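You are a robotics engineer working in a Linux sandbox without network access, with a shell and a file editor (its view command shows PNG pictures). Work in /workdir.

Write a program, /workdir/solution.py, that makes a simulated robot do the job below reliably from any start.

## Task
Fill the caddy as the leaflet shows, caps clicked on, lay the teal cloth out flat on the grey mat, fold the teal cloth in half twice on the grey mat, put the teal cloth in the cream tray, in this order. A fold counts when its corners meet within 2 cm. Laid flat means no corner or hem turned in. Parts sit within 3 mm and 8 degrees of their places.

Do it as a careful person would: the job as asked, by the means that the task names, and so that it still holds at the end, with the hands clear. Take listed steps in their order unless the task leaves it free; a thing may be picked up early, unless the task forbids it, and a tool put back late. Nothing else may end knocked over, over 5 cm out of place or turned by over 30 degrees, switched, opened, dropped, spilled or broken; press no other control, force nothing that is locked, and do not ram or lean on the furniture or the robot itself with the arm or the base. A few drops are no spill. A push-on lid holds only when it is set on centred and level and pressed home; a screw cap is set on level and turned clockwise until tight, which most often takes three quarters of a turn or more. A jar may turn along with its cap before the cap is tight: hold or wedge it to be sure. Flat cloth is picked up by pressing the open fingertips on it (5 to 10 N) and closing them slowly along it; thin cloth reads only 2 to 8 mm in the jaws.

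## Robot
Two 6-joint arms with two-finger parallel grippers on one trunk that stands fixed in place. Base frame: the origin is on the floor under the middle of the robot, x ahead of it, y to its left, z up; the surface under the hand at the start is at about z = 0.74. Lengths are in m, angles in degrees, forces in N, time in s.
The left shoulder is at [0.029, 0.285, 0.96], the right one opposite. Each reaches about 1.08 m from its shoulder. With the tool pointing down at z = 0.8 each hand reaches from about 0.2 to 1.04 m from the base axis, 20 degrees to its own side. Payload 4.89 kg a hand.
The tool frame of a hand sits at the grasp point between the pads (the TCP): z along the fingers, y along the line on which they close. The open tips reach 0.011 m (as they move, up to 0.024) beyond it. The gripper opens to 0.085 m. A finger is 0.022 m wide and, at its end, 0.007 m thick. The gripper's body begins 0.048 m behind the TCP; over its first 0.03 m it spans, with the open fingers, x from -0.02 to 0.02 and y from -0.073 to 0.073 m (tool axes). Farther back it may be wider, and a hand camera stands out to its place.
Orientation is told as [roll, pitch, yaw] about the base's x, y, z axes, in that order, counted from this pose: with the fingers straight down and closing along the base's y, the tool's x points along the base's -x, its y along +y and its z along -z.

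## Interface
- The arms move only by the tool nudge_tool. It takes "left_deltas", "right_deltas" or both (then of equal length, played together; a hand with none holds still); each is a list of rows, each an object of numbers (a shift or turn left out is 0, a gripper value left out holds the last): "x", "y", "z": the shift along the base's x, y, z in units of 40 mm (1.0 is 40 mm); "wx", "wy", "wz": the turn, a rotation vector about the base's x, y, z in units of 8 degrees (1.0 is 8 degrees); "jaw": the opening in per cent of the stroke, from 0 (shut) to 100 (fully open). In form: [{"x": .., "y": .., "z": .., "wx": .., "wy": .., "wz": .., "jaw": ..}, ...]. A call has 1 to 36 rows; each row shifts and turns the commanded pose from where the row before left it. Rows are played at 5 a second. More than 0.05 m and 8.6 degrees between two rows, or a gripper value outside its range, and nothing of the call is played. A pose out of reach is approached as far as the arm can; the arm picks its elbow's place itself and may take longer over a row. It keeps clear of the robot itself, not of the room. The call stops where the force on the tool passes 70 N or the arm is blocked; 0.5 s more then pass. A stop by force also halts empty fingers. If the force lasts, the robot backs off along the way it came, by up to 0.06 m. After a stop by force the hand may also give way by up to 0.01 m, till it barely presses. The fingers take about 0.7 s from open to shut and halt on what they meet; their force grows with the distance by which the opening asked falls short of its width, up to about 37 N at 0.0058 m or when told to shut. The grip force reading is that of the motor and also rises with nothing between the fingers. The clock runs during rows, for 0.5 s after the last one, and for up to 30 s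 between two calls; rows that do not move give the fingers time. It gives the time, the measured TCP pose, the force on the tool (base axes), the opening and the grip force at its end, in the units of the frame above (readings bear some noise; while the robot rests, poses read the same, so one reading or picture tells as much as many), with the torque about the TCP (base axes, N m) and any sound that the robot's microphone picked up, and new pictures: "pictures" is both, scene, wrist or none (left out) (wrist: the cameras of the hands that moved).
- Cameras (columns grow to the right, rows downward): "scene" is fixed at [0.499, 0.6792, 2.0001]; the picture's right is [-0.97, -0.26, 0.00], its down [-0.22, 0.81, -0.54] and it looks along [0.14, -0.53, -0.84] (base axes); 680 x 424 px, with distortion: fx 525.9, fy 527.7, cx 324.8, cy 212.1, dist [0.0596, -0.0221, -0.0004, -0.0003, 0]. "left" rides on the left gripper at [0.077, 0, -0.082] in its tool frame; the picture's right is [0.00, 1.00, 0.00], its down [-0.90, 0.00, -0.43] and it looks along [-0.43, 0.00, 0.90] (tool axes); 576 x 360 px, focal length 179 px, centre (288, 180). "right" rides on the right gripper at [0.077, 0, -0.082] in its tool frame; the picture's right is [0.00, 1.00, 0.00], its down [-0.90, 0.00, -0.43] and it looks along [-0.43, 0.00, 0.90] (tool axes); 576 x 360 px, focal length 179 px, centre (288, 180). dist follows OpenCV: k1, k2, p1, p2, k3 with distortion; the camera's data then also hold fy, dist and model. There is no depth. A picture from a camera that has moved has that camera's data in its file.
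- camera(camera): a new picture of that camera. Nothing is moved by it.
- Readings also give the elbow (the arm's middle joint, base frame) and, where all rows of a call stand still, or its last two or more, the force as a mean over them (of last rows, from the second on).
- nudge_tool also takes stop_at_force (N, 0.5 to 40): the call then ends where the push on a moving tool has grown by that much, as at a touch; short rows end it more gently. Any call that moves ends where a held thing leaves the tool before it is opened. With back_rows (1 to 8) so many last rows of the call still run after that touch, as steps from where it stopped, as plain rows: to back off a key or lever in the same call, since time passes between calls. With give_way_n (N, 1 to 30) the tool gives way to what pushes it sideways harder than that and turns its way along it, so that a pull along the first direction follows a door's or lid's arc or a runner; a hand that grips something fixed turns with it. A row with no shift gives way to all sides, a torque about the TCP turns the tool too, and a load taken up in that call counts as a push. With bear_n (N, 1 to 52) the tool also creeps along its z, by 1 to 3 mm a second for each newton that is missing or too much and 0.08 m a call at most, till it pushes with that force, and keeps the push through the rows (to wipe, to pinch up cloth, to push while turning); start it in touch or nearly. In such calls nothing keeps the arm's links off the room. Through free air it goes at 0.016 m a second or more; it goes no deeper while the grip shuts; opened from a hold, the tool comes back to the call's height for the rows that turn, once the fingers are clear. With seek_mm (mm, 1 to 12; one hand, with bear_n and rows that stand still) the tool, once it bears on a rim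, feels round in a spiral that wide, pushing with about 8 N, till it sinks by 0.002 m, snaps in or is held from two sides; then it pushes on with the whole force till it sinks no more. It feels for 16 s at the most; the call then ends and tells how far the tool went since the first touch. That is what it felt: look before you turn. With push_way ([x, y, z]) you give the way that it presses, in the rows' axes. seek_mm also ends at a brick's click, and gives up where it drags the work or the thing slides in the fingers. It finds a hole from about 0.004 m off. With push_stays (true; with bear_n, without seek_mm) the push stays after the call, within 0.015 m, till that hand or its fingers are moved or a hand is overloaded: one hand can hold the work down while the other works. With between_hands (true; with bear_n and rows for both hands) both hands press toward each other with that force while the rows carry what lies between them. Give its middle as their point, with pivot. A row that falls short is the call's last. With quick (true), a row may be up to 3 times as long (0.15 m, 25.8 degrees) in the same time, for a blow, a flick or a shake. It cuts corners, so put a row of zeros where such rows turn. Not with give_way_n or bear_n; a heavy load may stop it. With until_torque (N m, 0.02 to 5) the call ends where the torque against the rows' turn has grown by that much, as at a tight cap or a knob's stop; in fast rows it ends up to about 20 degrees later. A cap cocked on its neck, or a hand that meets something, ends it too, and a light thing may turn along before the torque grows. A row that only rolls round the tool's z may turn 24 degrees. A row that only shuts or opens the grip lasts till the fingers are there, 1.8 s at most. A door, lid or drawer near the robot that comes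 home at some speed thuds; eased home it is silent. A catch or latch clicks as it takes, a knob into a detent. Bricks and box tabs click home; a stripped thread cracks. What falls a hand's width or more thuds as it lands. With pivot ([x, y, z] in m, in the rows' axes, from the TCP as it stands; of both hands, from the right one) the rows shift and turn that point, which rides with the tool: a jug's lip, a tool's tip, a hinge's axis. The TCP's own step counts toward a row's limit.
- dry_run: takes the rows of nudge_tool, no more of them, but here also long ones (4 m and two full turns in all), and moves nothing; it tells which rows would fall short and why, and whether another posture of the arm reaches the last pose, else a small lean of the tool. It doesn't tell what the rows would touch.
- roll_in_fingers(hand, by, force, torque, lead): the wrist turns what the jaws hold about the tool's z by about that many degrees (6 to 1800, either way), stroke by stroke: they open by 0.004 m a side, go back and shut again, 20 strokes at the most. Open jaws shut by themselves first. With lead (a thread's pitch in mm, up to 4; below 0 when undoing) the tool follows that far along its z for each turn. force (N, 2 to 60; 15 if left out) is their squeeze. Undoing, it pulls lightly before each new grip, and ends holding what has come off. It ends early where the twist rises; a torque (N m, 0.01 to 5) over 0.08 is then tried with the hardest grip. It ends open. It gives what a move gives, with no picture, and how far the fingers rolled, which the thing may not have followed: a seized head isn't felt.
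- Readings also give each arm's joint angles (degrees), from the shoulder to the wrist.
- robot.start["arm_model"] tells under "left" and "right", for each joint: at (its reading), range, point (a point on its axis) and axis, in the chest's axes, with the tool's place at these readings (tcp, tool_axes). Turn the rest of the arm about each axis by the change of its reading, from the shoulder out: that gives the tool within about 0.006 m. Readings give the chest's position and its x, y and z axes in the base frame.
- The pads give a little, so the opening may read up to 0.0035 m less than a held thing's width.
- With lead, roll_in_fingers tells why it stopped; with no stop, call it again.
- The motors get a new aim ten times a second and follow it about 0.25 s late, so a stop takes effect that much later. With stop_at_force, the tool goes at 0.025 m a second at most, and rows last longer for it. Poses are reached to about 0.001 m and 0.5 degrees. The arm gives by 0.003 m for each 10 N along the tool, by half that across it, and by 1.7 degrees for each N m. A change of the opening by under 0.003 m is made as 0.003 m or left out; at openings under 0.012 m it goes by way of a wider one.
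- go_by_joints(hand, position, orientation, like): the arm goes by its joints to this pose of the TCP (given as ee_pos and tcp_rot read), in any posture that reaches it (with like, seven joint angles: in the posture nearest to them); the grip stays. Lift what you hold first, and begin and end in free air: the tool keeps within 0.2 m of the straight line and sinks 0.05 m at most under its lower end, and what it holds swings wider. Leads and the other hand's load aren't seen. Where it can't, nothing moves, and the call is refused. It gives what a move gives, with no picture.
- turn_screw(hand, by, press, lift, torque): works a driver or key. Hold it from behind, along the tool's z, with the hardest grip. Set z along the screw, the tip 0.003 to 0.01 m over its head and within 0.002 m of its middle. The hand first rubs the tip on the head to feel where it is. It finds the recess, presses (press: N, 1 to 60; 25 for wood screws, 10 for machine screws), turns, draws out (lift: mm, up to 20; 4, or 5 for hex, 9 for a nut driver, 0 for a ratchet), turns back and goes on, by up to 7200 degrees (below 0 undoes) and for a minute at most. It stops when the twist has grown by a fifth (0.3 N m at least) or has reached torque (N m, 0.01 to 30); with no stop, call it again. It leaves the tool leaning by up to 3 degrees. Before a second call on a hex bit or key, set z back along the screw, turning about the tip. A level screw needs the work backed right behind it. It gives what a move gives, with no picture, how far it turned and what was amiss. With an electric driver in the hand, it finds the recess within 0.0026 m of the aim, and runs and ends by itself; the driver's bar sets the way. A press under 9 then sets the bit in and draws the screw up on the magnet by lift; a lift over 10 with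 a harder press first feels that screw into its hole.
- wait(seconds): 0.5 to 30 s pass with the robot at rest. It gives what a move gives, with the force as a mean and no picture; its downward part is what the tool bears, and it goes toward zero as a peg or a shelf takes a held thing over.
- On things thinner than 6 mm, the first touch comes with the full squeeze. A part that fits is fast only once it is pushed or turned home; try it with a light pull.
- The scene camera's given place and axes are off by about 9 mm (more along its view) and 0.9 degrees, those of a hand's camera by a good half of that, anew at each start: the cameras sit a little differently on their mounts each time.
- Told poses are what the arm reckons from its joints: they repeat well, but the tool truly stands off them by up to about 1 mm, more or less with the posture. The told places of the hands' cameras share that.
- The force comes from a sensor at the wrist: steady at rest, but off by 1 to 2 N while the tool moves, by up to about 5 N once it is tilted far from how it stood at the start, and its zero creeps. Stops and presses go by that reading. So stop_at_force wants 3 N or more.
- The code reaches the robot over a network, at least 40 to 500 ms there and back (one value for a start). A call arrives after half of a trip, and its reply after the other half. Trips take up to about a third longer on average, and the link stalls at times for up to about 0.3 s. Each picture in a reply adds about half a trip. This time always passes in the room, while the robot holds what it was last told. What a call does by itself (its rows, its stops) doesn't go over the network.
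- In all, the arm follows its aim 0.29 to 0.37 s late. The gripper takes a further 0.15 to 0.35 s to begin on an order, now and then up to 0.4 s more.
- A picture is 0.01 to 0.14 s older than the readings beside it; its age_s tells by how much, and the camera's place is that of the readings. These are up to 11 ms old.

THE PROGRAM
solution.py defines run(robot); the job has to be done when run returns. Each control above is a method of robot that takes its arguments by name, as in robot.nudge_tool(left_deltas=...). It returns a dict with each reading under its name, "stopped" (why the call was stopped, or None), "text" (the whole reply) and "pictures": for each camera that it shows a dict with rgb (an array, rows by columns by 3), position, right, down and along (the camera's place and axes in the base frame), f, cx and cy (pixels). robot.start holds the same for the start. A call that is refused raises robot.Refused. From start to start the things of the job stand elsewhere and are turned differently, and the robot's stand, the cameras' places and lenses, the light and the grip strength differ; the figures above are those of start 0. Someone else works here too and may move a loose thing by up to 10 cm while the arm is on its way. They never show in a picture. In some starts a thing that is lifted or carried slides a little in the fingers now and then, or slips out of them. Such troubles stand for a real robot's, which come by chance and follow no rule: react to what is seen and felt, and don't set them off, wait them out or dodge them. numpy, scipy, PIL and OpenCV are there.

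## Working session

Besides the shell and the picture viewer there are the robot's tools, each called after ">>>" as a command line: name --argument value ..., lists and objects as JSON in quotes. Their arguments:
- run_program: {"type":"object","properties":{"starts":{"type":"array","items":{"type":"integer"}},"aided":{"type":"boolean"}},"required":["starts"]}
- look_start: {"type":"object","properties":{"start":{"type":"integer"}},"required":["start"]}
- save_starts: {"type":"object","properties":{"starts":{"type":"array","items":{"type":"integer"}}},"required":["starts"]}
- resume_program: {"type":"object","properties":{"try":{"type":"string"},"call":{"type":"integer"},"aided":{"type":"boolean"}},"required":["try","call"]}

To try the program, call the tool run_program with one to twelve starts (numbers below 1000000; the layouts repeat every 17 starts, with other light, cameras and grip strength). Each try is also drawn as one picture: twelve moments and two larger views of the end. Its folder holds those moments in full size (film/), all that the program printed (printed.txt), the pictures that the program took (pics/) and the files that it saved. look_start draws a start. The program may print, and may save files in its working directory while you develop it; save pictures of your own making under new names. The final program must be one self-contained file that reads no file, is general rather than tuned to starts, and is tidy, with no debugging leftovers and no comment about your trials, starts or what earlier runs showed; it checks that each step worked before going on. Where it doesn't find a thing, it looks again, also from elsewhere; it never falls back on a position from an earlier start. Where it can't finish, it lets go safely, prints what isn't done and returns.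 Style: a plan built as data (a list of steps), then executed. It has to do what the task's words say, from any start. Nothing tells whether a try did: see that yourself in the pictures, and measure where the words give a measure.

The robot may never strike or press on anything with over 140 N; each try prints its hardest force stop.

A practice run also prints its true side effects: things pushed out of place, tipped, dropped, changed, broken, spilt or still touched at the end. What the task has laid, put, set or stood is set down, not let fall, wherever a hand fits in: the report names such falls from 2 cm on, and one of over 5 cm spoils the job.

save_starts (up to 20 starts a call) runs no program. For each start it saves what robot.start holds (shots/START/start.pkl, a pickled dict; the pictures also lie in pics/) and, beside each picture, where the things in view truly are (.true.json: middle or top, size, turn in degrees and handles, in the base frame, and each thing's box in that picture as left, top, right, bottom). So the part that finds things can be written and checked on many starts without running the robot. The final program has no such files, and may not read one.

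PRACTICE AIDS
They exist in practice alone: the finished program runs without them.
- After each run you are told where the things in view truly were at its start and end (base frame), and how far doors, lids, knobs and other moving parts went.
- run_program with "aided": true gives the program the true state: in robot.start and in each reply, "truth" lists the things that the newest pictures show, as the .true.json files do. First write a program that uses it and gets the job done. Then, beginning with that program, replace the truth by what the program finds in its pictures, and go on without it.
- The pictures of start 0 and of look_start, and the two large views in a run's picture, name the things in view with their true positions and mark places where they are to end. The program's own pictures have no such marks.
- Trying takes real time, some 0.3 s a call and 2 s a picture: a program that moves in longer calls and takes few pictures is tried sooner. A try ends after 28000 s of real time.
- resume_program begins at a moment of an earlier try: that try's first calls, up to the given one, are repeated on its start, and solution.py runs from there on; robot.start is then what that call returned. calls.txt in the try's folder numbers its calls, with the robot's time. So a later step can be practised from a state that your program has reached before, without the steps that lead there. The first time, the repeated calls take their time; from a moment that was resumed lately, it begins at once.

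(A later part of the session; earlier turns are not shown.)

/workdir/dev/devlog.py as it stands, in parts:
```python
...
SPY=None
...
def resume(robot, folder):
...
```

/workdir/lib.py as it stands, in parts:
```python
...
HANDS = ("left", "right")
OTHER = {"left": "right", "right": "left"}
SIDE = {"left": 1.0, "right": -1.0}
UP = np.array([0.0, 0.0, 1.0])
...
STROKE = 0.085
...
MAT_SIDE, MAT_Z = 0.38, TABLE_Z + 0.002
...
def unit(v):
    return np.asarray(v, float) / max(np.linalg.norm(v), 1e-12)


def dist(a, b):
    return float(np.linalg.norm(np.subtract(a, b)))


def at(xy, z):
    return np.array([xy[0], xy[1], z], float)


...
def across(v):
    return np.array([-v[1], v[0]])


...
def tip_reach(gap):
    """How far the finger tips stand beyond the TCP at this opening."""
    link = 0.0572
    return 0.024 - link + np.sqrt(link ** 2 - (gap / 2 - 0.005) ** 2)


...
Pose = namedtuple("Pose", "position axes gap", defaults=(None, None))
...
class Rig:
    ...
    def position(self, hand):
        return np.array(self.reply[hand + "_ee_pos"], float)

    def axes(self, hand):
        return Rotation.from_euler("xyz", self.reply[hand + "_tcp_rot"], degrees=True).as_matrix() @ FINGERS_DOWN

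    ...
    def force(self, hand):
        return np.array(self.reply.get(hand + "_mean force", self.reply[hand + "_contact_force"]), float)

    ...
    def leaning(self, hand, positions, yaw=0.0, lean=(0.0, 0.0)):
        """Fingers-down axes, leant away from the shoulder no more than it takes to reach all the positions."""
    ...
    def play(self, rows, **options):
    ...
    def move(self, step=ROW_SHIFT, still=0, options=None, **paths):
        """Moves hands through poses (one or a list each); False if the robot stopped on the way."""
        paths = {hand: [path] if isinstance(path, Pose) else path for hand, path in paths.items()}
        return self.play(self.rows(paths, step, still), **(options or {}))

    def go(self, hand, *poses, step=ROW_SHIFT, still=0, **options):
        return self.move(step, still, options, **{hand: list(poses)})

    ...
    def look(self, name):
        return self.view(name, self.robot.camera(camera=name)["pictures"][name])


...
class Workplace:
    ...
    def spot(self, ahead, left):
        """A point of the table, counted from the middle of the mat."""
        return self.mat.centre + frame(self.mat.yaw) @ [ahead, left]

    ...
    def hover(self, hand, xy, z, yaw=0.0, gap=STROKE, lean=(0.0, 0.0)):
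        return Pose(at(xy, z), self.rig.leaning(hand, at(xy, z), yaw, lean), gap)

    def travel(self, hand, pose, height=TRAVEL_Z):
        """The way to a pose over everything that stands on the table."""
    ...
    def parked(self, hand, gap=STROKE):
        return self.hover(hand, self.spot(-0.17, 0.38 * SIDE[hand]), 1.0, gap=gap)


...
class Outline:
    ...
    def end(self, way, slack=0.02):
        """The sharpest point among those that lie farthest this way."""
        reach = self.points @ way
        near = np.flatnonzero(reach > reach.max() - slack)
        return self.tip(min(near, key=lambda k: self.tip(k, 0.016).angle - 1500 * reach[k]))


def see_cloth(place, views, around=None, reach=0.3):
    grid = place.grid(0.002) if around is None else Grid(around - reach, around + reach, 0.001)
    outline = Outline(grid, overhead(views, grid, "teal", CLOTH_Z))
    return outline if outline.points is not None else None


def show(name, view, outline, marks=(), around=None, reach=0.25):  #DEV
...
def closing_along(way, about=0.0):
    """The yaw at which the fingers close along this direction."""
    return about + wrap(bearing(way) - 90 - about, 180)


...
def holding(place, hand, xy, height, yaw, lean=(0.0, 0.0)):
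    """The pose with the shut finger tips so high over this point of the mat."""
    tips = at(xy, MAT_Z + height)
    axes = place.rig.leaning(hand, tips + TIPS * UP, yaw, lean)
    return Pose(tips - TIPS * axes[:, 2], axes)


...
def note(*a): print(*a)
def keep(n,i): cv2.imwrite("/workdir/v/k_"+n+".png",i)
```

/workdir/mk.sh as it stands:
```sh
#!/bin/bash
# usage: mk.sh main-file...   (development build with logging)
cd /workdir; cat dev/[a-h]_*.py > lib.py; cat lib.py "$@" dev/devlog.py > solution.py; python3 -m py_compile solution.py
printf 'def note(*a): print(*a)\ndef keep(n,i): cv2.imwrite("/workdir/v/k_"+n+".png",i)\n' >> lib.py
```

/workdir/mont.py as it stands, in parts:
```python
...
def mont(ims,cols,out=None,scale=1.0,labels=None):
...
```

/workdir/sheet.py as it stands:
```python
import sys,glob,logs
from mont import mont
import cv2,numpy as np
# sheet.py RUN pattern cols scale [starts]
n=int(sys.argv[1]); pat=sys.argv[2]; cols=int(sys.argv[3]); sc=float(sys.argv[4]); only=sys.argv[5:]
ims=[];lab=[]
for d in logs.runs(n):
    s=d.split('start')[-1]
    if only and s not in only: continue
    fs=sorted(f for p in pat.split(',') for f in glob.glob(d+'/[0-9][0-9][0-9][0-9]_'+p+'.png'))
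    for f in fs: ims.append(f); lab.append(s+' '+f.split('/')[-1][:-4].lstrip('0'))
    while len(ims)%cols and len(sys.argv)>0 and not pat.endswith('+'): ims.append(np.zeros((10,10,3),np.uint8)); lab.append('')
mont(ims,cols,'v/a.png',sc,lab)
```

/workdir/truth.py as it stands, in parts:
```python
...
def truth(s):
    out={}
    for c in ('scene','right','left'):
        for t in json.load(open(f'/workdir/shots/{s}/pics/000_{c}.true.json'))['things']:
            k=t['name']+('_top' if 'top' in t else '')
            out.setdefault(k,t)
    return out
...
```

>>> resume_program --try "runs/009_start7" --call 102

```text
start 7: the program ran to its end; ended at 473 s after 141 calls; force stops 0; side effects: none; picture: runs/011_start7/film.png
truly, at the start (base frame, m): screen spray bottle middle [0.615, -0.355, 0.782], turned -11.0 degrees; alcohol bottle middle [0.666, -0.18, 0.777], turned 173.0 degrees; lens polish bottle middle [0.626, -0.241, 0.773], turned 179.0 degrees; swab tube middle [0.533, -0.264, 0.767], turned -130.0 degrees; air blower middle [0.706, -0.242, 0.781], turned 11.0 degrees; lens brush middle [0.672, -0.407, 0.775], turned -35.0 degrees; cleaning putty pot middle [0.598, -0.175, 0.761], turned -55.0 degrees; blue bottle cap middle [0.645, -0.292, 0.75], turned -116.0 degrees; red bottle cap middle [0.551, -0.386, 0.75], turned -134.0 degrees; green bottle cap middle [0.707, -0.36, 0.75], turned 160.0 degrees; teal cloth middle [0.618, 0.364, 0.759], its own corners [[0.577, 0.454, 0.775], [0.615, 0.402, 0.741], [0.693, 0.324, 0.741], [0.624, 0.435, 0.76]], 24% lying open; grey mat top [0.733, 0.065, 0.742], turned -90.0 degrees; cream tray top [0.875, 0.391, 0.744], turned -86.0 degrees; cleaning caddy middle [0.816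, -0.275, 0.75], turned -90.0 degrees; cream tray middle [0.875, 0.391, 0.751], turned -86.0 degrees
truly, at the end (base frame, m): screen spray bottle middle [0.615, -0.355, 0.782], turned -11.0 degrees; alcohol bottle middle [0.669, -0.167, 0.777], turned 169.0 degrees; lens polish bottle middle [0.626, -0.241, 0.773], turned 179.0 degrees; swab tube middle [0.533, -0.264, 0.767], turned -130.0 degrees; lens brush middle [0.672, -0.407, 0.775], turned -35.0 degrees; cleaning putty pot middle [0.598, -0.175, 0.761], turned -55.0 degrees; green bottle cap middle [0.707, -0.36, 0.75], turned 160.0 degrees; teal cloth middle [0.704, 0.079, 0.748], its own corners [[0.609, 0.208, 0.764], [0.815, 0.201, 0.744], [0.826, -0.041, 0.743], [0.681, -0.055, 0.745]], 62% lying open; grey mat top [0.733, 0.065, 0.742], turned -90.0 degrees; cream tray top [0.875, 0.391, 0.744], turned -86.0 degrees; leaflet middle [1.044, -0.098, 0.873], turned -100.0 degrees; cream tray middle [0.875, 0.391, 0.751], turned -86.0 degrees; cleaning caddy middle [0.816, -0.275, 0.75], turned -90.0 degrees
real 467
```

>>> resume_program --try "runs/009_start7" --call 102

```text
start 7: the program ran to its end; ended at 457 s after 148 calls; force stops 0; side effects: none; picture: runs/012_start7/film.png
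truly, at the start (base frame, m): screen spray bottle middle [0.615, -0.355, 0.782], turned -11.0 degrees; alcohol bottle middle [0.666, -0.18, 0.777], turned 173.0 degrees; lens polish bottle middle [0.626, -0.241, 0.773], turned 179.0 degrees; swab tube middle [0.533, -0.264, 0.767], turned -130.0 degrees; air blower middle [0.706, -0.242, 0.781], turned 11.0 degrees; lens brush middle [0.672, -0.407, 0.775], turned -35.0 degrees; cleaning putty pot middle [0.598, -0.175, 0.761], turned -55.0 degrees; blue bottle cap middle [0.645, -0.292, 0.75], turned -116.0 degrees; red bottle cap middle [0.551, -0.386, 0.75], turned -134.0 degrees; green bottle cap middle [0.707, -0.36, 0.75], turned 160.0 degrees; teal cloth middle [0.618, 0.364, 0.759], its own corners [[0.577, 0.454, 0.775], [0.615, 0.402, 0.741], [0.693, 0.324, 0.741], [0.624, 0.435, 0.76]], 24% lying open; grey mat top [0.733, 0.065, 0.742], turned -90.0 degrees; cream tray top [0.875, 0.391, 0.744], turned -86.0 degrees; cleaning caddy middle [0.816, -0.275, 0.75], turned -90.0 degrees; cream tray middle [0.875, 0.391, 0.751], turned -86.0 degrees
truly, at the end (base frame, m): screen spray bottle middle [0.615, -0.355, 0.782], turned -11.0 degrees; alcohol bottle middle [0.669, -0.167, 0.777], turned 169.0 degrees; lens polish bottle middle [0.626, -0.241, 0.773], turned 179.0 degrees; swab tube middle [0.533, -0.264, 0.767], turned -130.0 degrees; air blower middle [0.706, -0.242, 0.781], turned 11.0 degrees; lens brush middle [0.672, -0.407, 0.775], turned -35.0 degrees; cleaning putty pot middle [0.598, -0.175, 0.761], turned -55.0 degrees; green bottle cap middle [0.707, -0.36, 0.75], turned 160.0 degrees; teal cloth middle [0.705, 0.072, 0.748], its own corners [[0.615, 0.183, 0.768], [0.816, 0.21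, 0.746], [0.848, -0.045, 0.743], [0.64, -0.058, 0.745]], 68% lying open; grey mat top [0.733, 0.065, 0.742], turned -90.0 degrees; cream tray top [0.875, 0.391, 0.744], turned -86.0 degrees; leaflet middle [1.044, -0.098, 0.873], turned -100.0 degrees; cream tray middle [0.875, 0.391, 0.751], turned -86.0 degrees; cleaning caddy middle [0.816, -0.275, 0.75], turned -90.0 degrees
real 415
```

```bash
cd /workdir; grep -h -E "TRIAL|variant" runs/01[12]_start7/log.txt | sed 's/np.float64//g'
```

```text
# 0 variant 0
# 11 TRIAL in 45 0.022 7 8 (0.0, 28.5, (6.4), 3.7) (0.0, 28.4)
# 21 TRIAL in 0 0.028 7 8 (0.0025, 8.6, (6.8), 8.4) (0.0025, 7.8)
# 31 TRIAL in 85 0.034 7 8 (0.004, 4.6, (7.1), 8.1) (0.0019, 35.2)
# 41 TRIAL in -45 0.042 7 8 (0.0019, 32.3, (7.0), 4.9) (0.0019, 32.5)
# 51 TRIAL in 45 0.05 7 8 (0.0019, 33.5, (6.6), 4.4) (0.0019, 33.5)
# 61 TRIAL in 85 0.028 7 8 (0.0015, 1.3, (6.9), 8.6) (0.0, 12.5)
# 71 TRIAL in 0 0.034 7 8 (0.004, 4.9, (7.0), 9.5) (0.0019, 35.3)
# 81 TRIAL in -45 0.022 10 8 (0.0009, 35.3, (8.6), 3.8) (0.0009, 35.4)
# 91 TRIAL in 0 0.028 10 8 (0.0025, 8.1, (9.9), 9.5) (0.0019, 6.1)
# 101 TRIAL in -45 0.034 10 8 (0.0, 28.5, (9.8), 5.1) (0.0, 28.8)
# 111 TRIAL in 85 0.042 10 8 (0.0019, 31.7, (9.9), 5.0) (0.0019, 31.8)
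# 121 TRIAL in 85 0.05 10 8 (0.0028, 13.6, (10.1), 5.9) (0.0025, 13.8)
# 131 TRIAL in 85 0.028 10 8 (0.0087, 21.6, (9.6), 4.3) (0.0019, 34.9)
# 141 TRIAL in 0 0.034 10 8 (0.0093, 0.0, (9.5), 3.3) (0.0093, 0.1)
# 0 variant 1
# 11 TRIAL in 0 0.022 5 8 (0.0, 28.5, (4.6), 3.8) (0.0, 28.4)
# 21 TRIAL in 0 0.028 5 8 (0.0019, 14.0, (5.0), 8.6) (0.0019, 12.9)
# 31 TRIAL in 45 0.034 5 8 (0.0, 28.2, (5.0), 5.2) (0.0, 28.1)
# 41 TRIAL in 45 0.042 5 8 (0.0, 26.7, (5.1), 4.4) (0.0, 26.7)
# 51 TRIAL in 85 0.05 5 8 (0.0019, 34.8, (5.4), 4.4) (0.0019, 34.5)
# 61 TRIAL in 45 0.028 5 8 (0.0, 28.3, (4.9), 5.7) (0.0, 28.6)
# 71 TRIAL in 45 0.034 5 8 (0.0012, 35.0, (4.9), 4.0) (0.0009, 34.6)
# 82 TRIAL in 45 0.022 7 1 (0.0, 27.8, (6.3), 2.8) (0.0, 27.2)
# 93 TRIAL in 45 0.028 7 1 (0.0012, 1.8, (6.8), 7.1) (0.0009, 0.0)
# 104 TRIAL in 45 0.034 7 1 (0.0, 2.4, (8.2), 7.1) (0.0, 0.5)
# 115 TRIAL in 85 0.042 7 1 (0.004, 5.3, (8.6), 7.1) (0.0019, 35.1)
# 126 TRIAL in 45 0.05 7 1 (0.0056, 3.4, (11.0), 7.1) (0.0, 28.0)
# 137 TRIAL in 45 0.028 7 1 (0.0, 2.4, (7.5), 7.1) (0.0, 0.1)
# 148 TRIAL in -45 0.034 7 1 (0.0043, 4.3, (8.2), 7.9) (0.0019, 34.9)
```

```bash
cd /workdir && python3 - <<'E'
from mont import *
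import glob
mont(sorted(glob.glob('runs/011_start7/0*_t.png')),7,'v/a.png')
E
```

```text
(no output)
```

View /workdir/v/a.png

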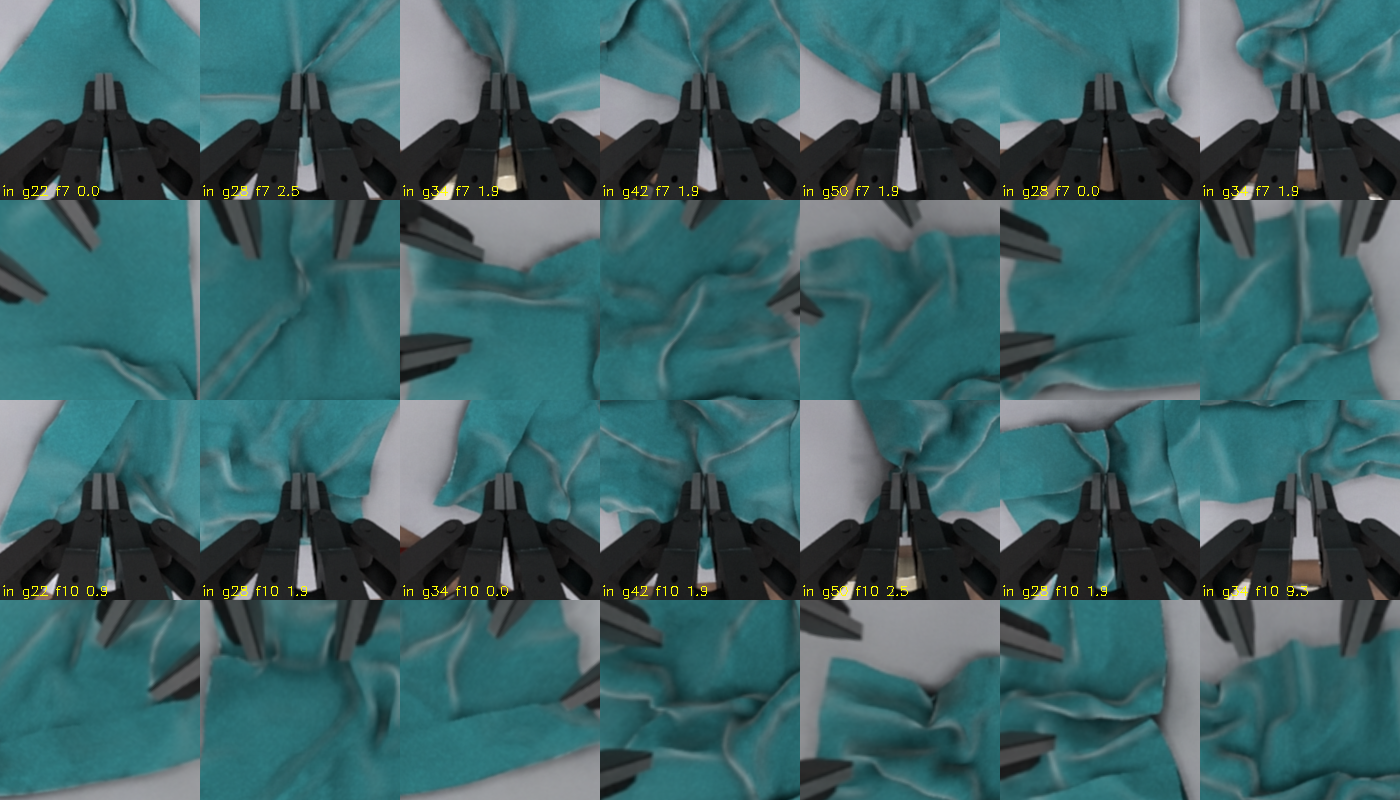

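```bash
cd /workdir && cat > dev/x_util.py <<'E'
def overview(place,name,hand='left'):
    rig=place.rig
    rig.move(**{hand:place.travel(hand,place.hover(hand,place.spot(0,0),.98)),OTHER[hand]:place.travel(OTHER[hand],place.parked(OTHER[hand]))},still=1)
    view=rig.look(hand)
    o=see_cloth(place,[view],place.spot(0,0)); t=SPY.truth.get('teal cloth',{}); note(name,round(o.area,4),t.get('own_corners'),t.get('lies_open'),t.get('top_z'))
    show(name,view,o,[],place.spot(0,0),.2)
    return o
def corners(o): return {(a,b):o.end(unit([a,b]),.01) for a in (1,-1) for b in (1,-1)}
def handpics(place,name):
    ims=[np.clip(place.rig.look(h).raw[90:290,188:388,::-1],0,255).astype(np.uint8) for h in HANDS]
    keep(name,np.vstack([cv2.resize(i,(400,400))[100:300] for i in ims]))
def pinch2(place,spots,yaws,gap,force=8):
    rig=place.rig; axes={h:rig.leaning(h,[at(spots[h],.76),at(spots[h],.82)],yaws[h]) for h in spots}
    def tips(z): return {h:Pose(at(spots[h],z)-tip_reach(gap)*axes[h][:,2],axes[h],gap) for h in spots}
    rig.move(**{h:place.travel(h,p,.86) for h,p in tips(.8).items()})
    rig.move(.015,still=1,**tips(MAT_Z+.005))
    rig.play({h:[{}]*5 for h in spots},bear_n=force,push_way=[0,0,-1])
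    closing = [{"jaw": float(100 * g / STROKE)} for g in np.linspace(gap, 0, 8)[1:]]
    rig.play({h:closing+[{}]*2 for h in spots},bear_n=force,push_way=[0,0,-1])
    rig.move(.006,still=2,**{h:Pose(rig.position(h)+.015*UP,gap=0.0) for h in spots})
    note('gaps',[rig.gap(h) for h in spots])
E
cat > dev/x_c5.py <<'E'
def run(robot):
    place=resume(robot,'008_start7'); rig=place.rig
    o=overview(place,'before','right'); c=corners(o)
    for way,gap,a in ((1,.036,.008),(-1,.036,.014)):
        rig.move(**{h:place.travel(h,place.hover(h,place.spot(0.0,.17*SIDE[h]),.9)) for h in HANDS})
        side=unit(c[way,1].xy-c[way,-1].xy); out=across(side)*-way
        spots={h:c[way,int(SIDE[h])].xy-out*(a+gap/2)-side*SIDE[h]*.012 for h in HANDS}
        pinch2(place,spots,{h:closing_along(out,-90*SIDE[h]) for h in HANDS},gap)
        handpics(place,'held')
        w=dist(*spots.values())
        def both(x,h,w=w): return {hd:holding(place,hd,place.spot(x,w/2*SIDE[hd]),h,-90*SIDE[hd]) for hd in HANDS}
        rig.move(**both(0.0,.2)); rig.move(**both(-.14*way,.32),still=3); note(rig.force('left'),rig.force('right'))
        rig.look('scene')
        rig.move(.02,**both(-.14*way,.25)); rig.move(.02,**both(.04*way,.07));rig.move(.02,**both(.11*way,.035),still=1); handpics(place,'low')
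        rig.move(.008,**both(.09*way,.003),still=1); handpics(place,'down')
        rig.play({h:[{}]*4 for h in HANDS},bear_n=4,push_way=[0,0,-1])
        rig.play({h:[{'jaw':100*g/STROKE,'x':way*gap/6/2/.04*1.2} for g in np.linspace(0,gap,7)[1:]]+[{'x':way*.1}]*3 for h in HANDS},bear_n=4,push_way=[0,0,-1])
        handpics(place,'open')
        rig.move(.02,**{h:Pose(rig.position(h)+.08*UP) for h in HANDS})
        o=overview(place,'laid'); c=corners(o)
E
./mk.sh dev/x_util.py dev/x_c5.py
```

```text
(no output)
```

>>> resume_program --try "runs/009_start7" --call 102 --aided true

```text
start 7: the program ran to its end; ended at 310 s after 55 calls; force stops 0; side effects: none; picture: runs/013_start7/film.png
truly, at the start (base frame, m): screen spray bottle middle [0.615, -0.355, 0.782], turned -11.0 degrees; alcohol bottle middle [0.666, -0.18, 0.777], turned 173.0 degrees; lens polish bottle middle [0.626, -0.241, 0.773], turned 179.0 degrees; swab tube middle [0.533, -0.264, 0.767], turned -130.0 degrees; air blower middle [0.706, -0.242, 0.781], turned 11.0 degrees; lens brush middle [0.672, -0.407, 0.775], turned -35.0 degrees; cleaning putty pot middle [0.598, -0.175, 0.761], turned -55.0 degrees; blue bottle cap middle [0.645, -0.292, 0.75], turned -116.0 degrees; red bottle cap middle [0.551, -0.386, 0.75], turned -134.0 degrees; green bottle cap middle [0.707, -0.36, 0.75], turned 160.0 degrees; teal cloth middle [0.618, 0.364, 0.759], its own corners [[0.577, 0.454, 0.775], [0.615, 0.402, 0.741], [0.693, 0.324, 0.741], [0.624, 0.435, 0.76]], 24% lying open; grey mat top [0.733, 0.065, 0.742], turned -90.0 degrees; cream tray top [0.875, 0.391, 0.744], turned -86.0 degrees; cleaning caddy middle [0.816, -0.275, 0.75], turned -90.0 degrees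; cream tray middle [0.875, 0.391, 0.751], turned -86.0 degrees
truly, at the end (base frame, m): screen spray bottle middle [0.615, -0.355, 0.782], turned -11.0 degrees; alcohol bottle middle [0.669, -0.167, 0.777], turned 169.0 degrees; lens polish bottle middle [0.626, -0.241, 0.773], turned 179.0 degrees; swab tube middle [0.533, -0.264, 0.767], turned -130.0 degrees; air blower middle [0.706, -0.242, 0.781], turned 11.0 degrees; lens brush middle [0.672, -0.407, 0.775], turned -35.0 degrees; cleaning putty pot middle [0.598, -0.175, 0.761], turned -55.0 degrees; blue bottle cap middle [0.645, -0.292, 0.75], turned -116.0 degrees; red bottle cap middle [0.551, -0.386, 0.75], turned -134.0 degrees; green bottle cap middle [0.707, -0.36, 0.75], turned 160.0 degrees; teal cloth middle [0.771, -0.052, 0.758], its own corners [[0.823, -0.052, 0.75], [0.924, -0.024, 0.743], [0.799, -0.101, 0.743], [0.59, -0.045, 0.743]], 36% lying open; grey mat top [0.733, 0.065, 0.742], turned -90.0 degrees; cream tray top [0.875, 0.391, 0.744], turned -86.0 degrees; cleaning caddy middle [0.816, -0.275, 0.75], turned -90.0 degrees; leaflet middle [1.044, -0.098, 0.873], turned -100.0 degrees; cream tray middle [0.875, 0.391, 0.751], turned -86.0 degrees
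real 176
```

```bash
cd /workdir && cat > lg.sh <<'E'
#!/bin/bash
# lg.sh dir pattern width
grep -E "$2" $1/log.txt | sed 's/<_run_code//g;s/_run_code//;s/<_run_module_as_main//;s/np.float64//g;s/ nudge / /' | cut -c1-${3:-200}
E
chmod +x lg.sh; ./lg.sh runs/013_start7 "^# [1-9]|pinch2|stopped" 230; python3 sheet.py 13 'held,low,down,open,laid' 5 0.8
```

```text
# 3 before 0.071 [[0.598, 0.198, 0.768], [0.808, 0.224, 0.748], [0.841, -0.062, 0.743], [0.621, -0.056, 0.745]] 0.81 0.78
5 220.9 pinch2  L [0.7812, 0.2107, 0.8224] [0.1, -0.2, -84.1] F[-0.2, 0.2, 0.6] g0.036 0.1 R [0.8097, -0.0522, 0.823] [0.1, 0.2, 96.2] F[0.1, -0.1, -0.3] g0.0363 0.0 
6 222.6 pinch2  L [0.7821, 0.2111, 0.7698] [-0.2, 0.2, -84.1] F[0.5, -0.2, 0.7] g0.036 0.0 R [0.8101, -0.0527, 0.7692] [-0.2, -0.2, 96.2] F[-0.4, 0.1, 0.3] g0.0363 0.0 
7 224.4 pinch2  L [0.7823, 0.2109, 0.766] [-0.1, 0.2, -84.1] F[-0.92, 0.61, 5.67] g0.0363 1.5 R [0.8102, -0.0527, 0.7658] [-0.2, -0.2, 96.2] F[-1.37, -0.58, 6.15] g0.0363 0.9 
8 233.1 pinch2  L [0.7831, 0.2111, 0.7672] [0.2, 0.1, -84.0] F[1.72, 0.62, 8.01] g0.0025 34.7 R [0.8101, -0.0522, 0.767] [-0.4, -0.3, 96.2] F[-1.55, 0.09, 8.2] g0.0037 4.5 
9 234.9 pinch2  L [0.7824, 0.2109, 0.7774] [-0.2, 0.1, -84.1] F[-0.32, -0.25, -0.08] g0.0025 34.4 R [0.8097, -0.0522, 0.7775] [-0.1, -0.2, 96.0] F[-0.25, 0.11, 0.11] g0.0025 34.8 
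# 9 gaps [0.0025, 0.0025]
# 13 [-0.38  0.03  0.04] [-0.73  0.09  0.43]
# 29 laid 0.0771 [[0.619, 0.212, 0.757], [0.875, 0.192, 0.743], [0.883, -0.078, 0.746], [0.624, -0.06, 0.769]] 0.83 0.772
31 265.9 pinch2  L [0.6558, 0.2083, 0.8228] [-0.1, 0.0, -89.9] F[-0.7, -1.3, 0.7] g0.036 0.2 R [0.6552, -0.0577, 0.8239] [-0.2, 0.4, 90.2] F[-0.5, 0.8, 0.8] g0.036 0.0 
32 267.6 pinch2  L [0.6566, 0.2081, 0.7705] [0.1, 0.1, -90.3] F[0.4, -0.5, 4.8] g0.036 0.1 R [0.656, -0.0575, 0.7687] [0.1, -0.2, 89.6] F[-0.3, 0.5, 0.6] g0.036 0.0 
33 269.3 pinch2  L [0.6571, 0.2081, 0.7699] [0.1, 0.0, -90.3] F[0.34, -0.73, 7.12] g0.036 0.4 R [0.6563, -0.0575, 0.766] [0.1, -0.2, 89.7] F[-1.81, -0.5, 6.24] g0.0363 0.8 
34 282.9 pinch2  L [0.6568, 0.2083, 0.7669] [0.0, 0.3, -90.0] F[-0.29, 0.57, 7.77] g0.0 28.2 R [0.6575, -0.0578, 0.7675] [-0.3, 0.0, 89.8] F[-0.3, -0.05, 8.09] g0.0043 3.5 
35 284.6 pinch2  L [0.6566, 0.2083, 0.7791] [-0.1, 0.2, -90.0] F[-0.04, 0.0, -0.13] g0.0 28.4 R [0.656, -0.0579, 0.7777] [0.2, -0.3, 89.8] F[-0.23, 0.39, -0.18] g0.0025 34.8 
# 35 gaps [0.0, 0.0025]
# 39 [0.05 0.11 0.88] [ 0.22 -1.31 -0.12]
# 55 laid 0.0308 [[0.823, -0.052, 0.75], [0.924, -0.024, 0.743], [0.799, -0.101, 0.743], [0.59, -0.045, 0.743]] 0.36 0.789
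```

View /workdir/v/a.png

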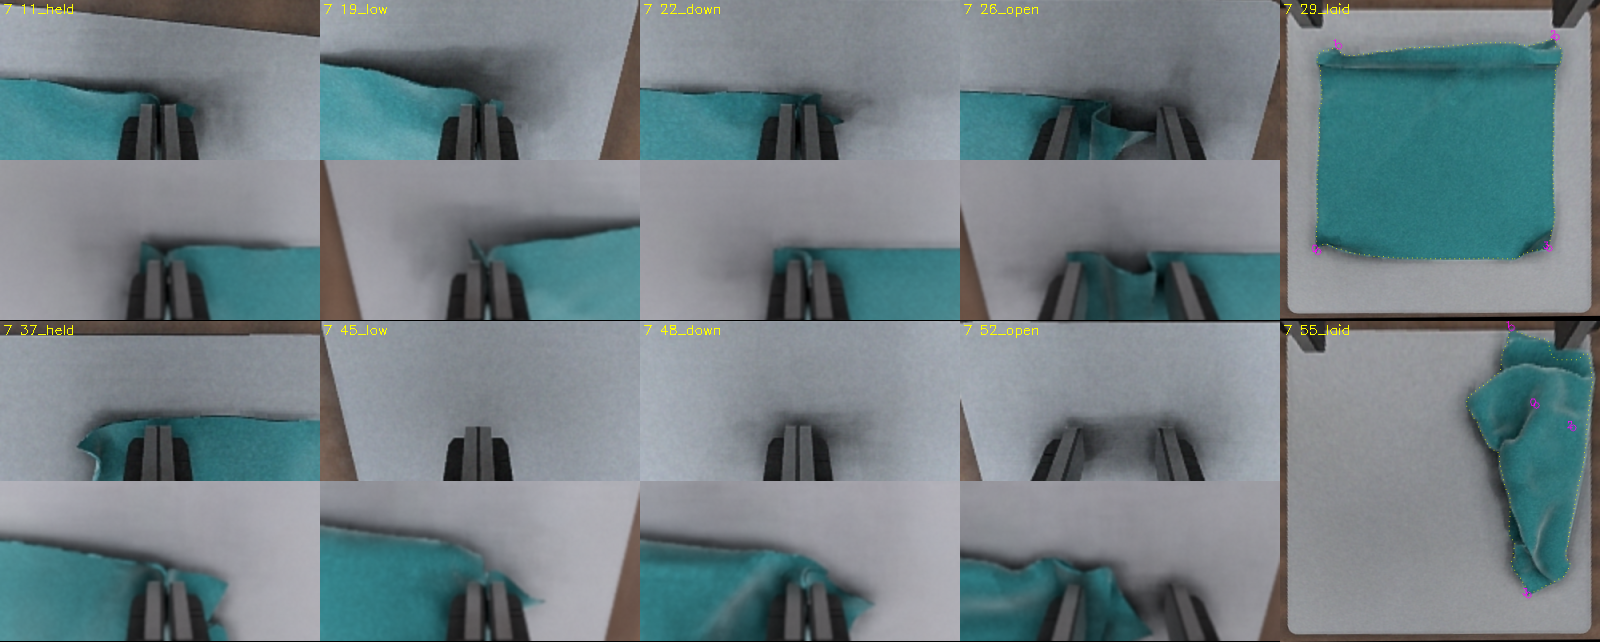

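```bash
cd /workdir && cat > dev/x_c6.py <<'E'
def run(robot):
    place=resume(robot,'008_start7'); rig=place.rig
    o=overview(place,'before','right'); c=corners(o)
    for a,b in ((-1,1),(1,1),(-1,-1),(1,-1)):
        hand='left' if b>0 else 'right'; other=OTHER[hand]
        out=unit([a,b]); corner=c[a,b].xy
        anchor=corner-out*.27; 
        yaw=closing_along(out)
        rig.move(**{other:place.travel(other,holding(place,other,anchor,.03,0)._replace(gap=0.0),.86),hand:place.travel(hand,holding(place,hand,corner-out*.08,.03,yaw)._replace(gap=0.0),.86)})
        rig.move(.01,still=1,**{other:holding(place,other,anchor,.003,0),hand:holding(place,hand,corner-out*.08,.004,yaw)})
        rig.play({other:[{}]*5},bear_n=10,push_way=[0,0,-1],push_stays=True)
        rig.play({hand:[{}]*5},bear_n=2.5,push_way=[0,0,-1])
        rig.go(hand,Pose(rig.position(hand)+at(out*.12,0)),step=.008,bear_n=2.5,push_way=[0,0,-1])
        rig.move(.02,**{h:Pose(rig.position(h)+.08*UP) for h in HANDS})
        o=overview(place,'laid',hand); c=corners(o)
E
./mk.sh dev/x_util.py dev/x_c6.py
```

```text
(no output)
```

>>> resume_program --try "runs/013_start7" --call 131 --aided true

```text
start 7: the program ran to its end; ended at 336 s after 35 calls; force stops 2, the hardest at 79 N; side effects: none; picture: runs/014_start7/film.png
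truly, at the start (base frame, m): screen spray bottle middle [0.615, -0.355, 0.782], turned -11.0 degrees; alcohol bottle middle [0.666, -0.18, 0.777], turned 173.0 degrees; lens polish bottle middle [0.626, -0.241, 0.773], turned 179.0 degrees; swab tube middle [0.533, -0.264, 0.767], turned -130.0 degrees; air blower middle [0.706, -0.242, 0.781], turned 11.0 degrees; lens brush middle [0.672, -0.407, 0.775], turned -35.0 degrees; cleaning putty pot middle [0.598, -0.175, 0.761], turned -55.0 degrees; blue bottle cap middle [0.645, -0.292, 0.75], turned -116.0 degrees; red bottle cap middle [0.551, -0.386, 0.75], turned -134.0 degrees; green bottle cap middle [0.707, -0.36, 0.75], turned 160.0 degrees; teal cloth middle [0.618, 0.364, 0.759], its own corners [[0.577, 0.454, 0.775], [0.615, 0.402, 0.741], [0.693, 0.324, 0.741], [0.624, 0.435, 0.76]], 24% lying open; grey mat top [0.733, 0.065, 0.742], turned -90.0 degrees; cream tray top [0.875, 0.391, 0.744], turned -86.0 degrees; cleaning caddy middle [0.816, -0.275, 0.75], turned -90.0 degrees; cream tray middle [0.875, 0.391, 0.751], turned -86.0 degrees
truly, at the end (base frame, m): screen spray bottle middle [0.615, -0.355, 0.782], turned -11.0 degrees; alcohol bottle middle [0.72, -0.189, 0.777], turned -150.0 degrees; lens polish bottle middle [0.641, -0.267, 0.773], turned 156.0 degrees; swab tube middle [0.52, -0.287, 0.767], turned -121.0 degrees; air blower middle [0.731, -0.27, 0.781], turned 8.0 degrees; lens brush middle [0.672, -0.407, 0.775], turned -35.0 degrees; cleaning putty pot middle [0.642, -0.188, 0.761], turned -84.0 degrees; blue bottle cap middle [0.645, -0.294, 0.75], turned -117.0 degrees; green bottle cap middle [0.707, -0.36, 0.75], turned 160.0 degrees; teal cloth middle [0.656,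 -0.22, 0.77], its own corners [[0.555, -0.146, 0.75], [0.64, -0.274, 0.806], [0.688, -0.126, 0.741], [0.563, -0.189, 0.741]], 21% lying open; grey mat top [0.733, 0.065, 0.742], turned -90.0 degrees; cream tray top [0.875, 0.391, 0.744], turned -86.0 degrees; leaflet middle [1.044, -0.098, 0.873], turned -100.0 degrees; cream tray middle [0.875, 0.391, 0.751], turned -86.0 degrees; cleaning caddy middle [0.816, -0.275, 0.75], turned -90.0 degrees
real 166
```

```bash
cd /workdir && ./lg.sh runs/014_start7 "^# [1-9]|^[6-9] |stopped" 200; python3 sheet.py 14 'before,laid' 5 0.8
```

```text
# 3 before 0.0769 [[0.619, 0.212, 0.757], [0.875, 0.192, 0.743], [0.883, -0.078, 0.746], [0.624, -0.06, 0.769]] 0.83 0.772
6 271.8   R [0.818, 0.0285, 0.7668] [0.0, 0.0, 0.3] F[-2.44, -1.03, 8.23] g0.0 19.2 
7 273.5   L [0.6822, 0.1626, 0.7678] [-0.1, 0.1, 45.2] F[0.41, 0.18, 0.7] g0.0 28.8 
8 277.3   L [0.5975, 0.248, 0.7665] [-0.1, 0.1, 45.2] F[0.3, -0.3, 0.8] g0.0 28.7 
9 278.8   L [0.5976, 0.2479, 0.8466] [-0.1, 0.1, 45.2] F[-0.6, 0.4, -0.2] g0.0 28.0 R [0.818, 0.0282, 0.8416] [0.0, 0.1, 0.4] F[-0.2, 0.1, 0.0] g0.0 19.1 
# 11 laid 0.0752 [[0.611, 0.224, 0.751], [0.872, 0.196, 0.743], [0.882, -0.077, 0.743], [0.618, -0.057, 0.765]] 0.84 0.771
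# 19 laid 0.0216 [[0.512, -0.092, 0.75], [0.604, -0.226, 0.781], [0.723, -0.047, 0.754], [0.521, -0.196, 0.741]] 0.26 0.824
21 304.4   L [0.7347, -0.0427, 0.7861] [0.1, 0.2, 0.1] F[-0.2, -0.1, -0.3] g0.0 28.1 R [0.6077, -0.1753, 0.8103] [0.8, -1.4, -45.1] F[0.2, -2.5, 11.8] g0.0 28.0 stopped in row 4 (right hand): the forc
# 27 laid 0.0204 [[0.512, -0.092, 0.751], [0.585, -0.236, 0.756], [0.72, -0.05, 0.75], [0.522, -0.192, 0.741]] 0.27 0.815
29 322.9   L [0.4815, -0.0288, 0.7881] [0.0, 0.1, -0.3] F[0.1, 0.4, 0.2] g0.0 21.2 R [0.6222, -0.1612, 0.8071] [-0.5, -0.8, 45.0] F[-0.5, -0.3, 3.9] g0.0 25.2 stopped in row 3 (right hand): the force 
# 35 laid 0.0091 [[0.555, -0.146, 0.75], [0.64, -0.274, 0.806], [0.688, -0.126, 0.741], [0.563, -0.189, 0.741]] 0.21 0.824
```

View /workdir/v/a.png

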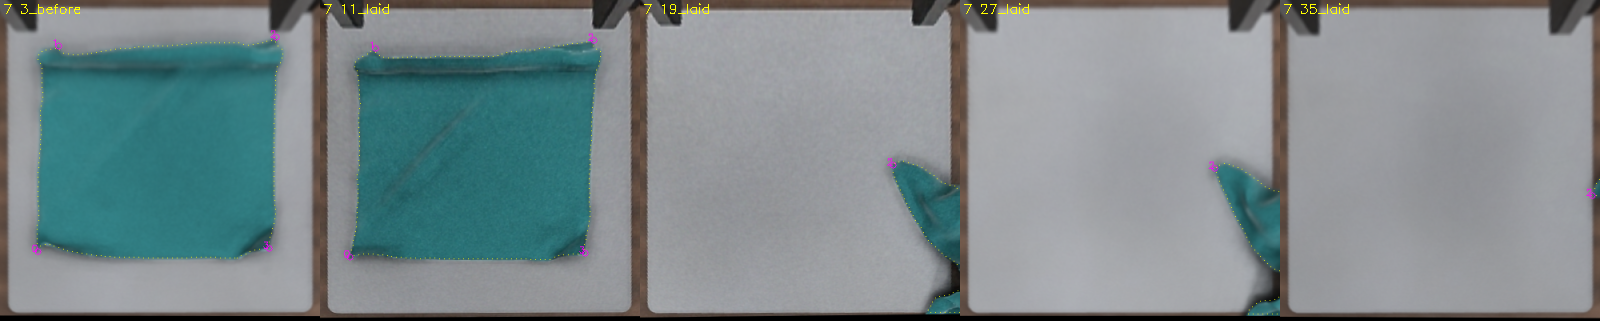

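```bash
cd /workdir && ./lg.sh runs/014_start7 "^(4|5|1[2-9]) " 220; ls runs/014_start7/film
```

```text
4 268.5   L [0.6847, 0.1627, 0.796] [-0.1, 0.1, 45.2] F[-0.1, -0.7, 0.2] g0.0 28.1 R [0.8181, 0.0282, 0.795] [0.0, 0.1, -0.1] F[-0.1, 0.2, -0.2] g0.0 19.2 
5 270.0   L [0.6827, 0.163, 0.7702] [-0.1, 0.1, 45.2] F[0.2, 0.5, 1.1] g0.0 28.0 R [0.8181, 0.0282, 0.7697] [0.0, 0.1, 0.4] F[-0.8, 0.4, 0.4] g0.0 19.5 
12 286.4   L [0.799, 0.1638, 0.7958] [-0.2, 0.2, -44.9] F[0.2, -0.6, 0.7] g0.0 26.8 R [0.6648, 0.0295, 0.7962] [0.0, 0.1, -0.3] F[-1.0, 1.0, 0.6] g0.0 28.1 
13 288.0   L [0.7982, 0.1633, 0.7702] [0.3, -0.2, -44.9] F[-0.2, 0.3, 0.4] g0.0 26.2 R [0.6653, 0.0291, 0.7695] [0.1, 0.3, 0.2] F[-0.1, 0.1, 0.6] g0.0 28.0 
14 289.7   R [0.6653, 0.0291, 0.7667] [0.1, 0.2, 0.2] F[-2.8, -1.19, 8.44] g0.0 27.4 
15 291.5   L [0.7988, 0.1632, 0.7675] [0.3, -0.3, -44.9] F[0.06, 0.04, 0.9] g0.0 26.3 
16 295.2   L [0.8809, 0.2456, 0.767] [-0.5, 0.0, -45.3] F[-10.2, -9.1, 2.6] g0.0 26.0 
17 296.8   L [0.8829, 0.2484, 0.8453] [-0.1, 0.0, -45.2] F[-3.2, -3.8, -0.1] g0.0 26.5 R [0.6663, 0.0302, 0.841] [0.1, 0.0, 0.2] F[3.4, 3.4, -0.2] g0.0 27.9 
18 300.3 overview  L [0.7339, 0.0668, 0.9806] [0.2, -0.3, 0.1] F[0.4, 0.3, 0.0] g0.0853 0.1 R [0.562, -0.3152, 1.0] [-0.1, 0.0, -0.1] F[-0.4, 0.2, 0.1] g0.0853 0.1 
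19  camer overview left 
00_211s.png
01_223s.png
02_235s.png
03_235s.png
04_249s.png
05_265s.png
06_283s.png
07_300s.png
08_318s.png
09_318s.png
10_336s.png
11_336s.png
```

View /workdir/runs/014_start7/film.png

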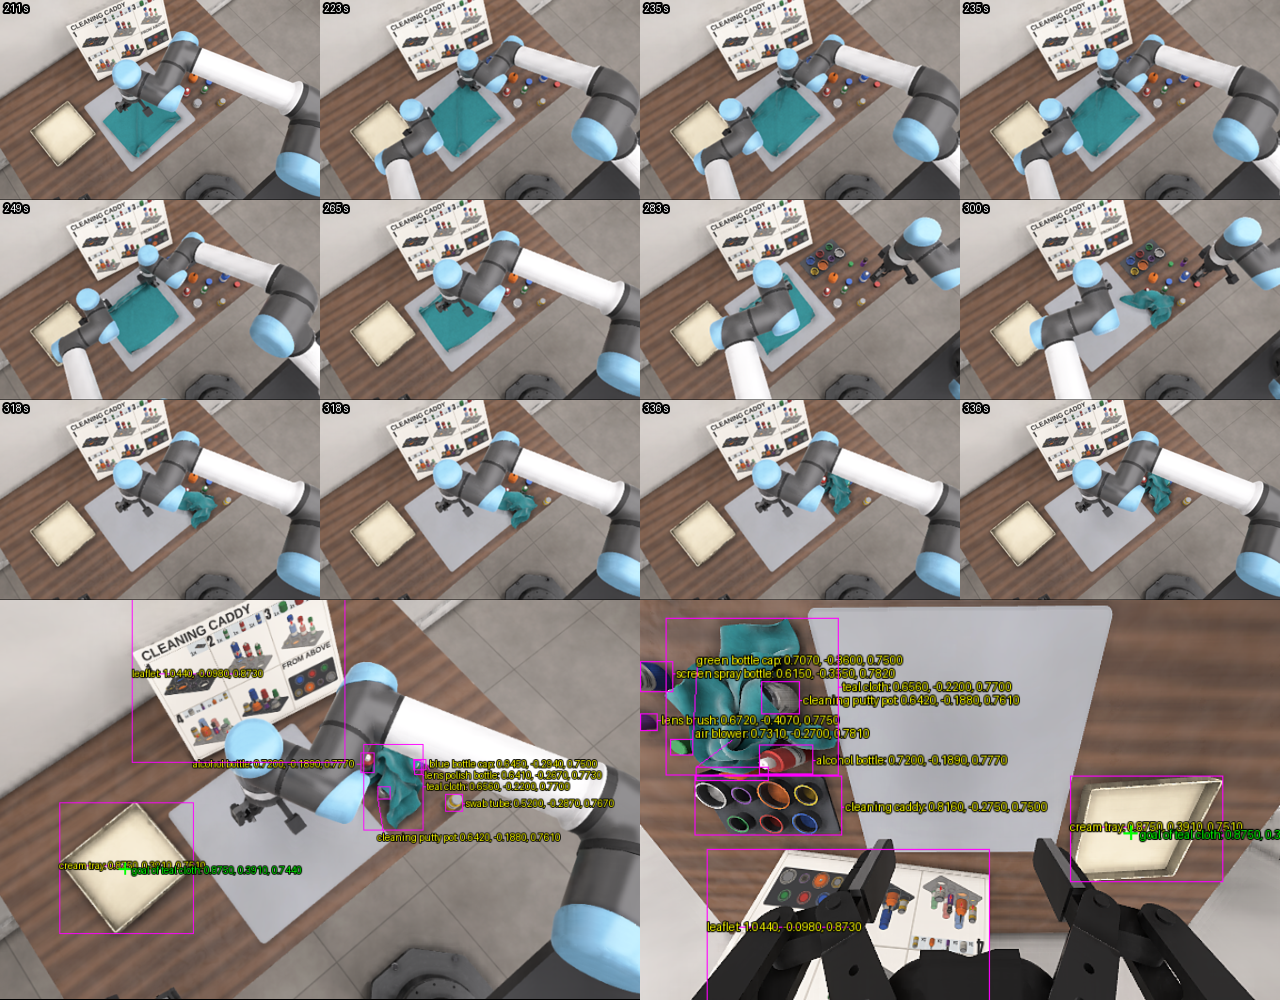

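```bash
cd /workdir && sed -i 's/_replace(gap=0.0)/_replace(gap=0.016)/g; s/yaw=closing_along(out)/yaw=closing_along(out); note("stroke",a,b)/' dev/x_c6.py && ./mk.sh dev/x_util.py dev/x_c6.py
```

```text
(no output)
```

>>> resume_program --try "runs/013_start7" --call 131 --aided true

```text
start 7: the program ran to its end; ended at 332 s after 35 calls; force stops 0; side effects: none; picture: runs/015_start7/film.png
truly, at the start (base frame, m): screen spray bottle middle [0.615, -0.355, 0.782], turned -11.0 degrees; alcohol bottle middle [0.666, -0.18, 0.777], turned 173.0 degrees; lens polish bottle middle [0.626, -0.241, 0.773], turned 179.0 degrees; swab tube middle [0.533, -0.264, 0.767], turned -130.0 degrees; air blower middle [0.706, -0.242, 0.781], turned 11.0 degrees; lens brush middle [0.672, -0.407, 0.775], turned -35.0 degrees; cleaning putty pot middle [0.598, -0.175, 0.761], turned -55.0 degrees; blue bottle cap middle [0.645, -0.292, 0.75], turned -116.0 degrees; red bottle cap middle [0.551, -0.386, 0.75], turned -134.0 degrees; green bottle cap middle [0.707, -0.36, 0.75], turned 160.0 degrees; teal cloth middle [0.618, 0.364, 0.759], its own corners [[0.577, 0.454, 0.775], [0.615, 0.402, 0.741], [0.693, 0.324, 0.741], [0.624, 0.435, 0.76]], 24% lying open; grey mat top [0.733, 0.065, 0.742], turned -90.0 degrees; cream tray top [0.875, 0.391, 0.744], turned -86.0 degrees; cleaning caddy middle [0.816, -0.275, 0.75], turned -90.0 degrees; cream tray middle [0.875, 0.391, 0.751], turned -86.0 degrees
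truly, at the end (base frame, m): screen spray bottle middle [0.615, -0.355, 0.782], turned -11.0 degrees; alcohol bottle middle [0.669, -0.167, 0.777], turned 169.0 degrees; lens polish bottle middle [0.626, -0.241, 0.773], turned 179.0 degrees; swab tube middle [0.533, -0.264, 0.767], turned -130.0 degrees; air blower middle [0.706, -0.242, 0.781], turned 11.0 degrees; lens brush middle [0.672, -0.407, 0.775], turned -35.0 degrees; cleaning putty pot middle [0.598, -0.175, 0.761], turned -55.0 degrees; blue bottle cap middle [0.645, -0.292, 0.75], turned -116.0 degrees; red bottle cap middle [0.551, -0.386, 0.75], turned -134.0 degrees; green bottle cap middle [0.707, -0.36, 0.75], turned 160.0 degrees; teal cloth middle [0.806, 0.065, 0.746], its own corners [[0.669, 0.217, 0.754], [0.915, 0.168, 0.744], [0.947, -0.077, 0.741], [0.667, -0.064, 0.743]], 81% lying open; grey mat top [0.733, 0.065, 0.742], turned -90.0 degrees; cream tray top [0.875, 0.391, 0.744], turned -86.0 degrees; leaflet middle [1.044, -0.098, 0.873], turned -100.0 degrees; cleaning caddy middle [0.816, -0.275, 0.75], turned -90.0 degrees; cream tray middle [0.875, 0.391, 0.751], turned -86.0 degrees
real 105
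```

```bash
cd /workdir && ./lg.sh runs/015_start7 "^# [1-9]|^(8|16|24|32) |stopped" 200; python3 sheet.py 15 'before,laid' 5 0.8
```

```text
# 3 before 0.0769 [[0.619, 0.212, 0.757], [0.875, 0.192, 0.743], [0.883, -0.078, 0.746], [0.624, -0.06, 0.769]] 0.83 0.772
# 3 stroke -1 1
8 277.1   L [0.5984, 0.2488, 0.7662] [0.2, 0.2, 44.8] F[0.3, -0.8, 1.2] g0.0164 0.1 
# 11 laid 0.0771 [[0.612, 0.223, 0.751], [0.874, 0.193, 0.743], [0.883, -0.078, 0.745], [0.62, -0.059, 0.766]] 0.85 0.772
# 11 stroke 1 1
16 294.8   L [0.8841, 0.2461, 0.7677] [-0.5, 0.2, -45.7] F[-11.0, -10.0, 5.5] g0.018 0.6 
# 19 laid 0.0639 [[0.658, 0.222, 0.752], [0.896, 0.205, 0.743], [0.883, -0.028, 0.743], [0.648, -0.028, 0.769]] 0.72 0.772
# 19 stroke -1 -1
24 312.2   R [0.6168, -0.06, 0.7662] [-0.1, 0.0, -44.8] F[0.2, 0.2, 0.2] g0.0161 0.0 
# 27 laid 0.0661 [[0.652, 0.227, 0.751], [0.895, 0.205, 0.743], [0.887, -0.031, 0.743], [0.632, -0.045, 0.743]] 0.74 0.771
# 27 stroke 1 -1
32 329.7   R [0.91, -0.0574, 0.7671] [0.3, 0.1, 45.1] F[-1.8, 2.2, 1.7] g0.0164 0.1 
# 35 laid 0.068 [[0.669, 0.217, 0.754], [0.915, 0.168, 0.744], [0.947, -0.077, 0.741], [0.667, -0.064, 0.743]] 0.81 0.769
```

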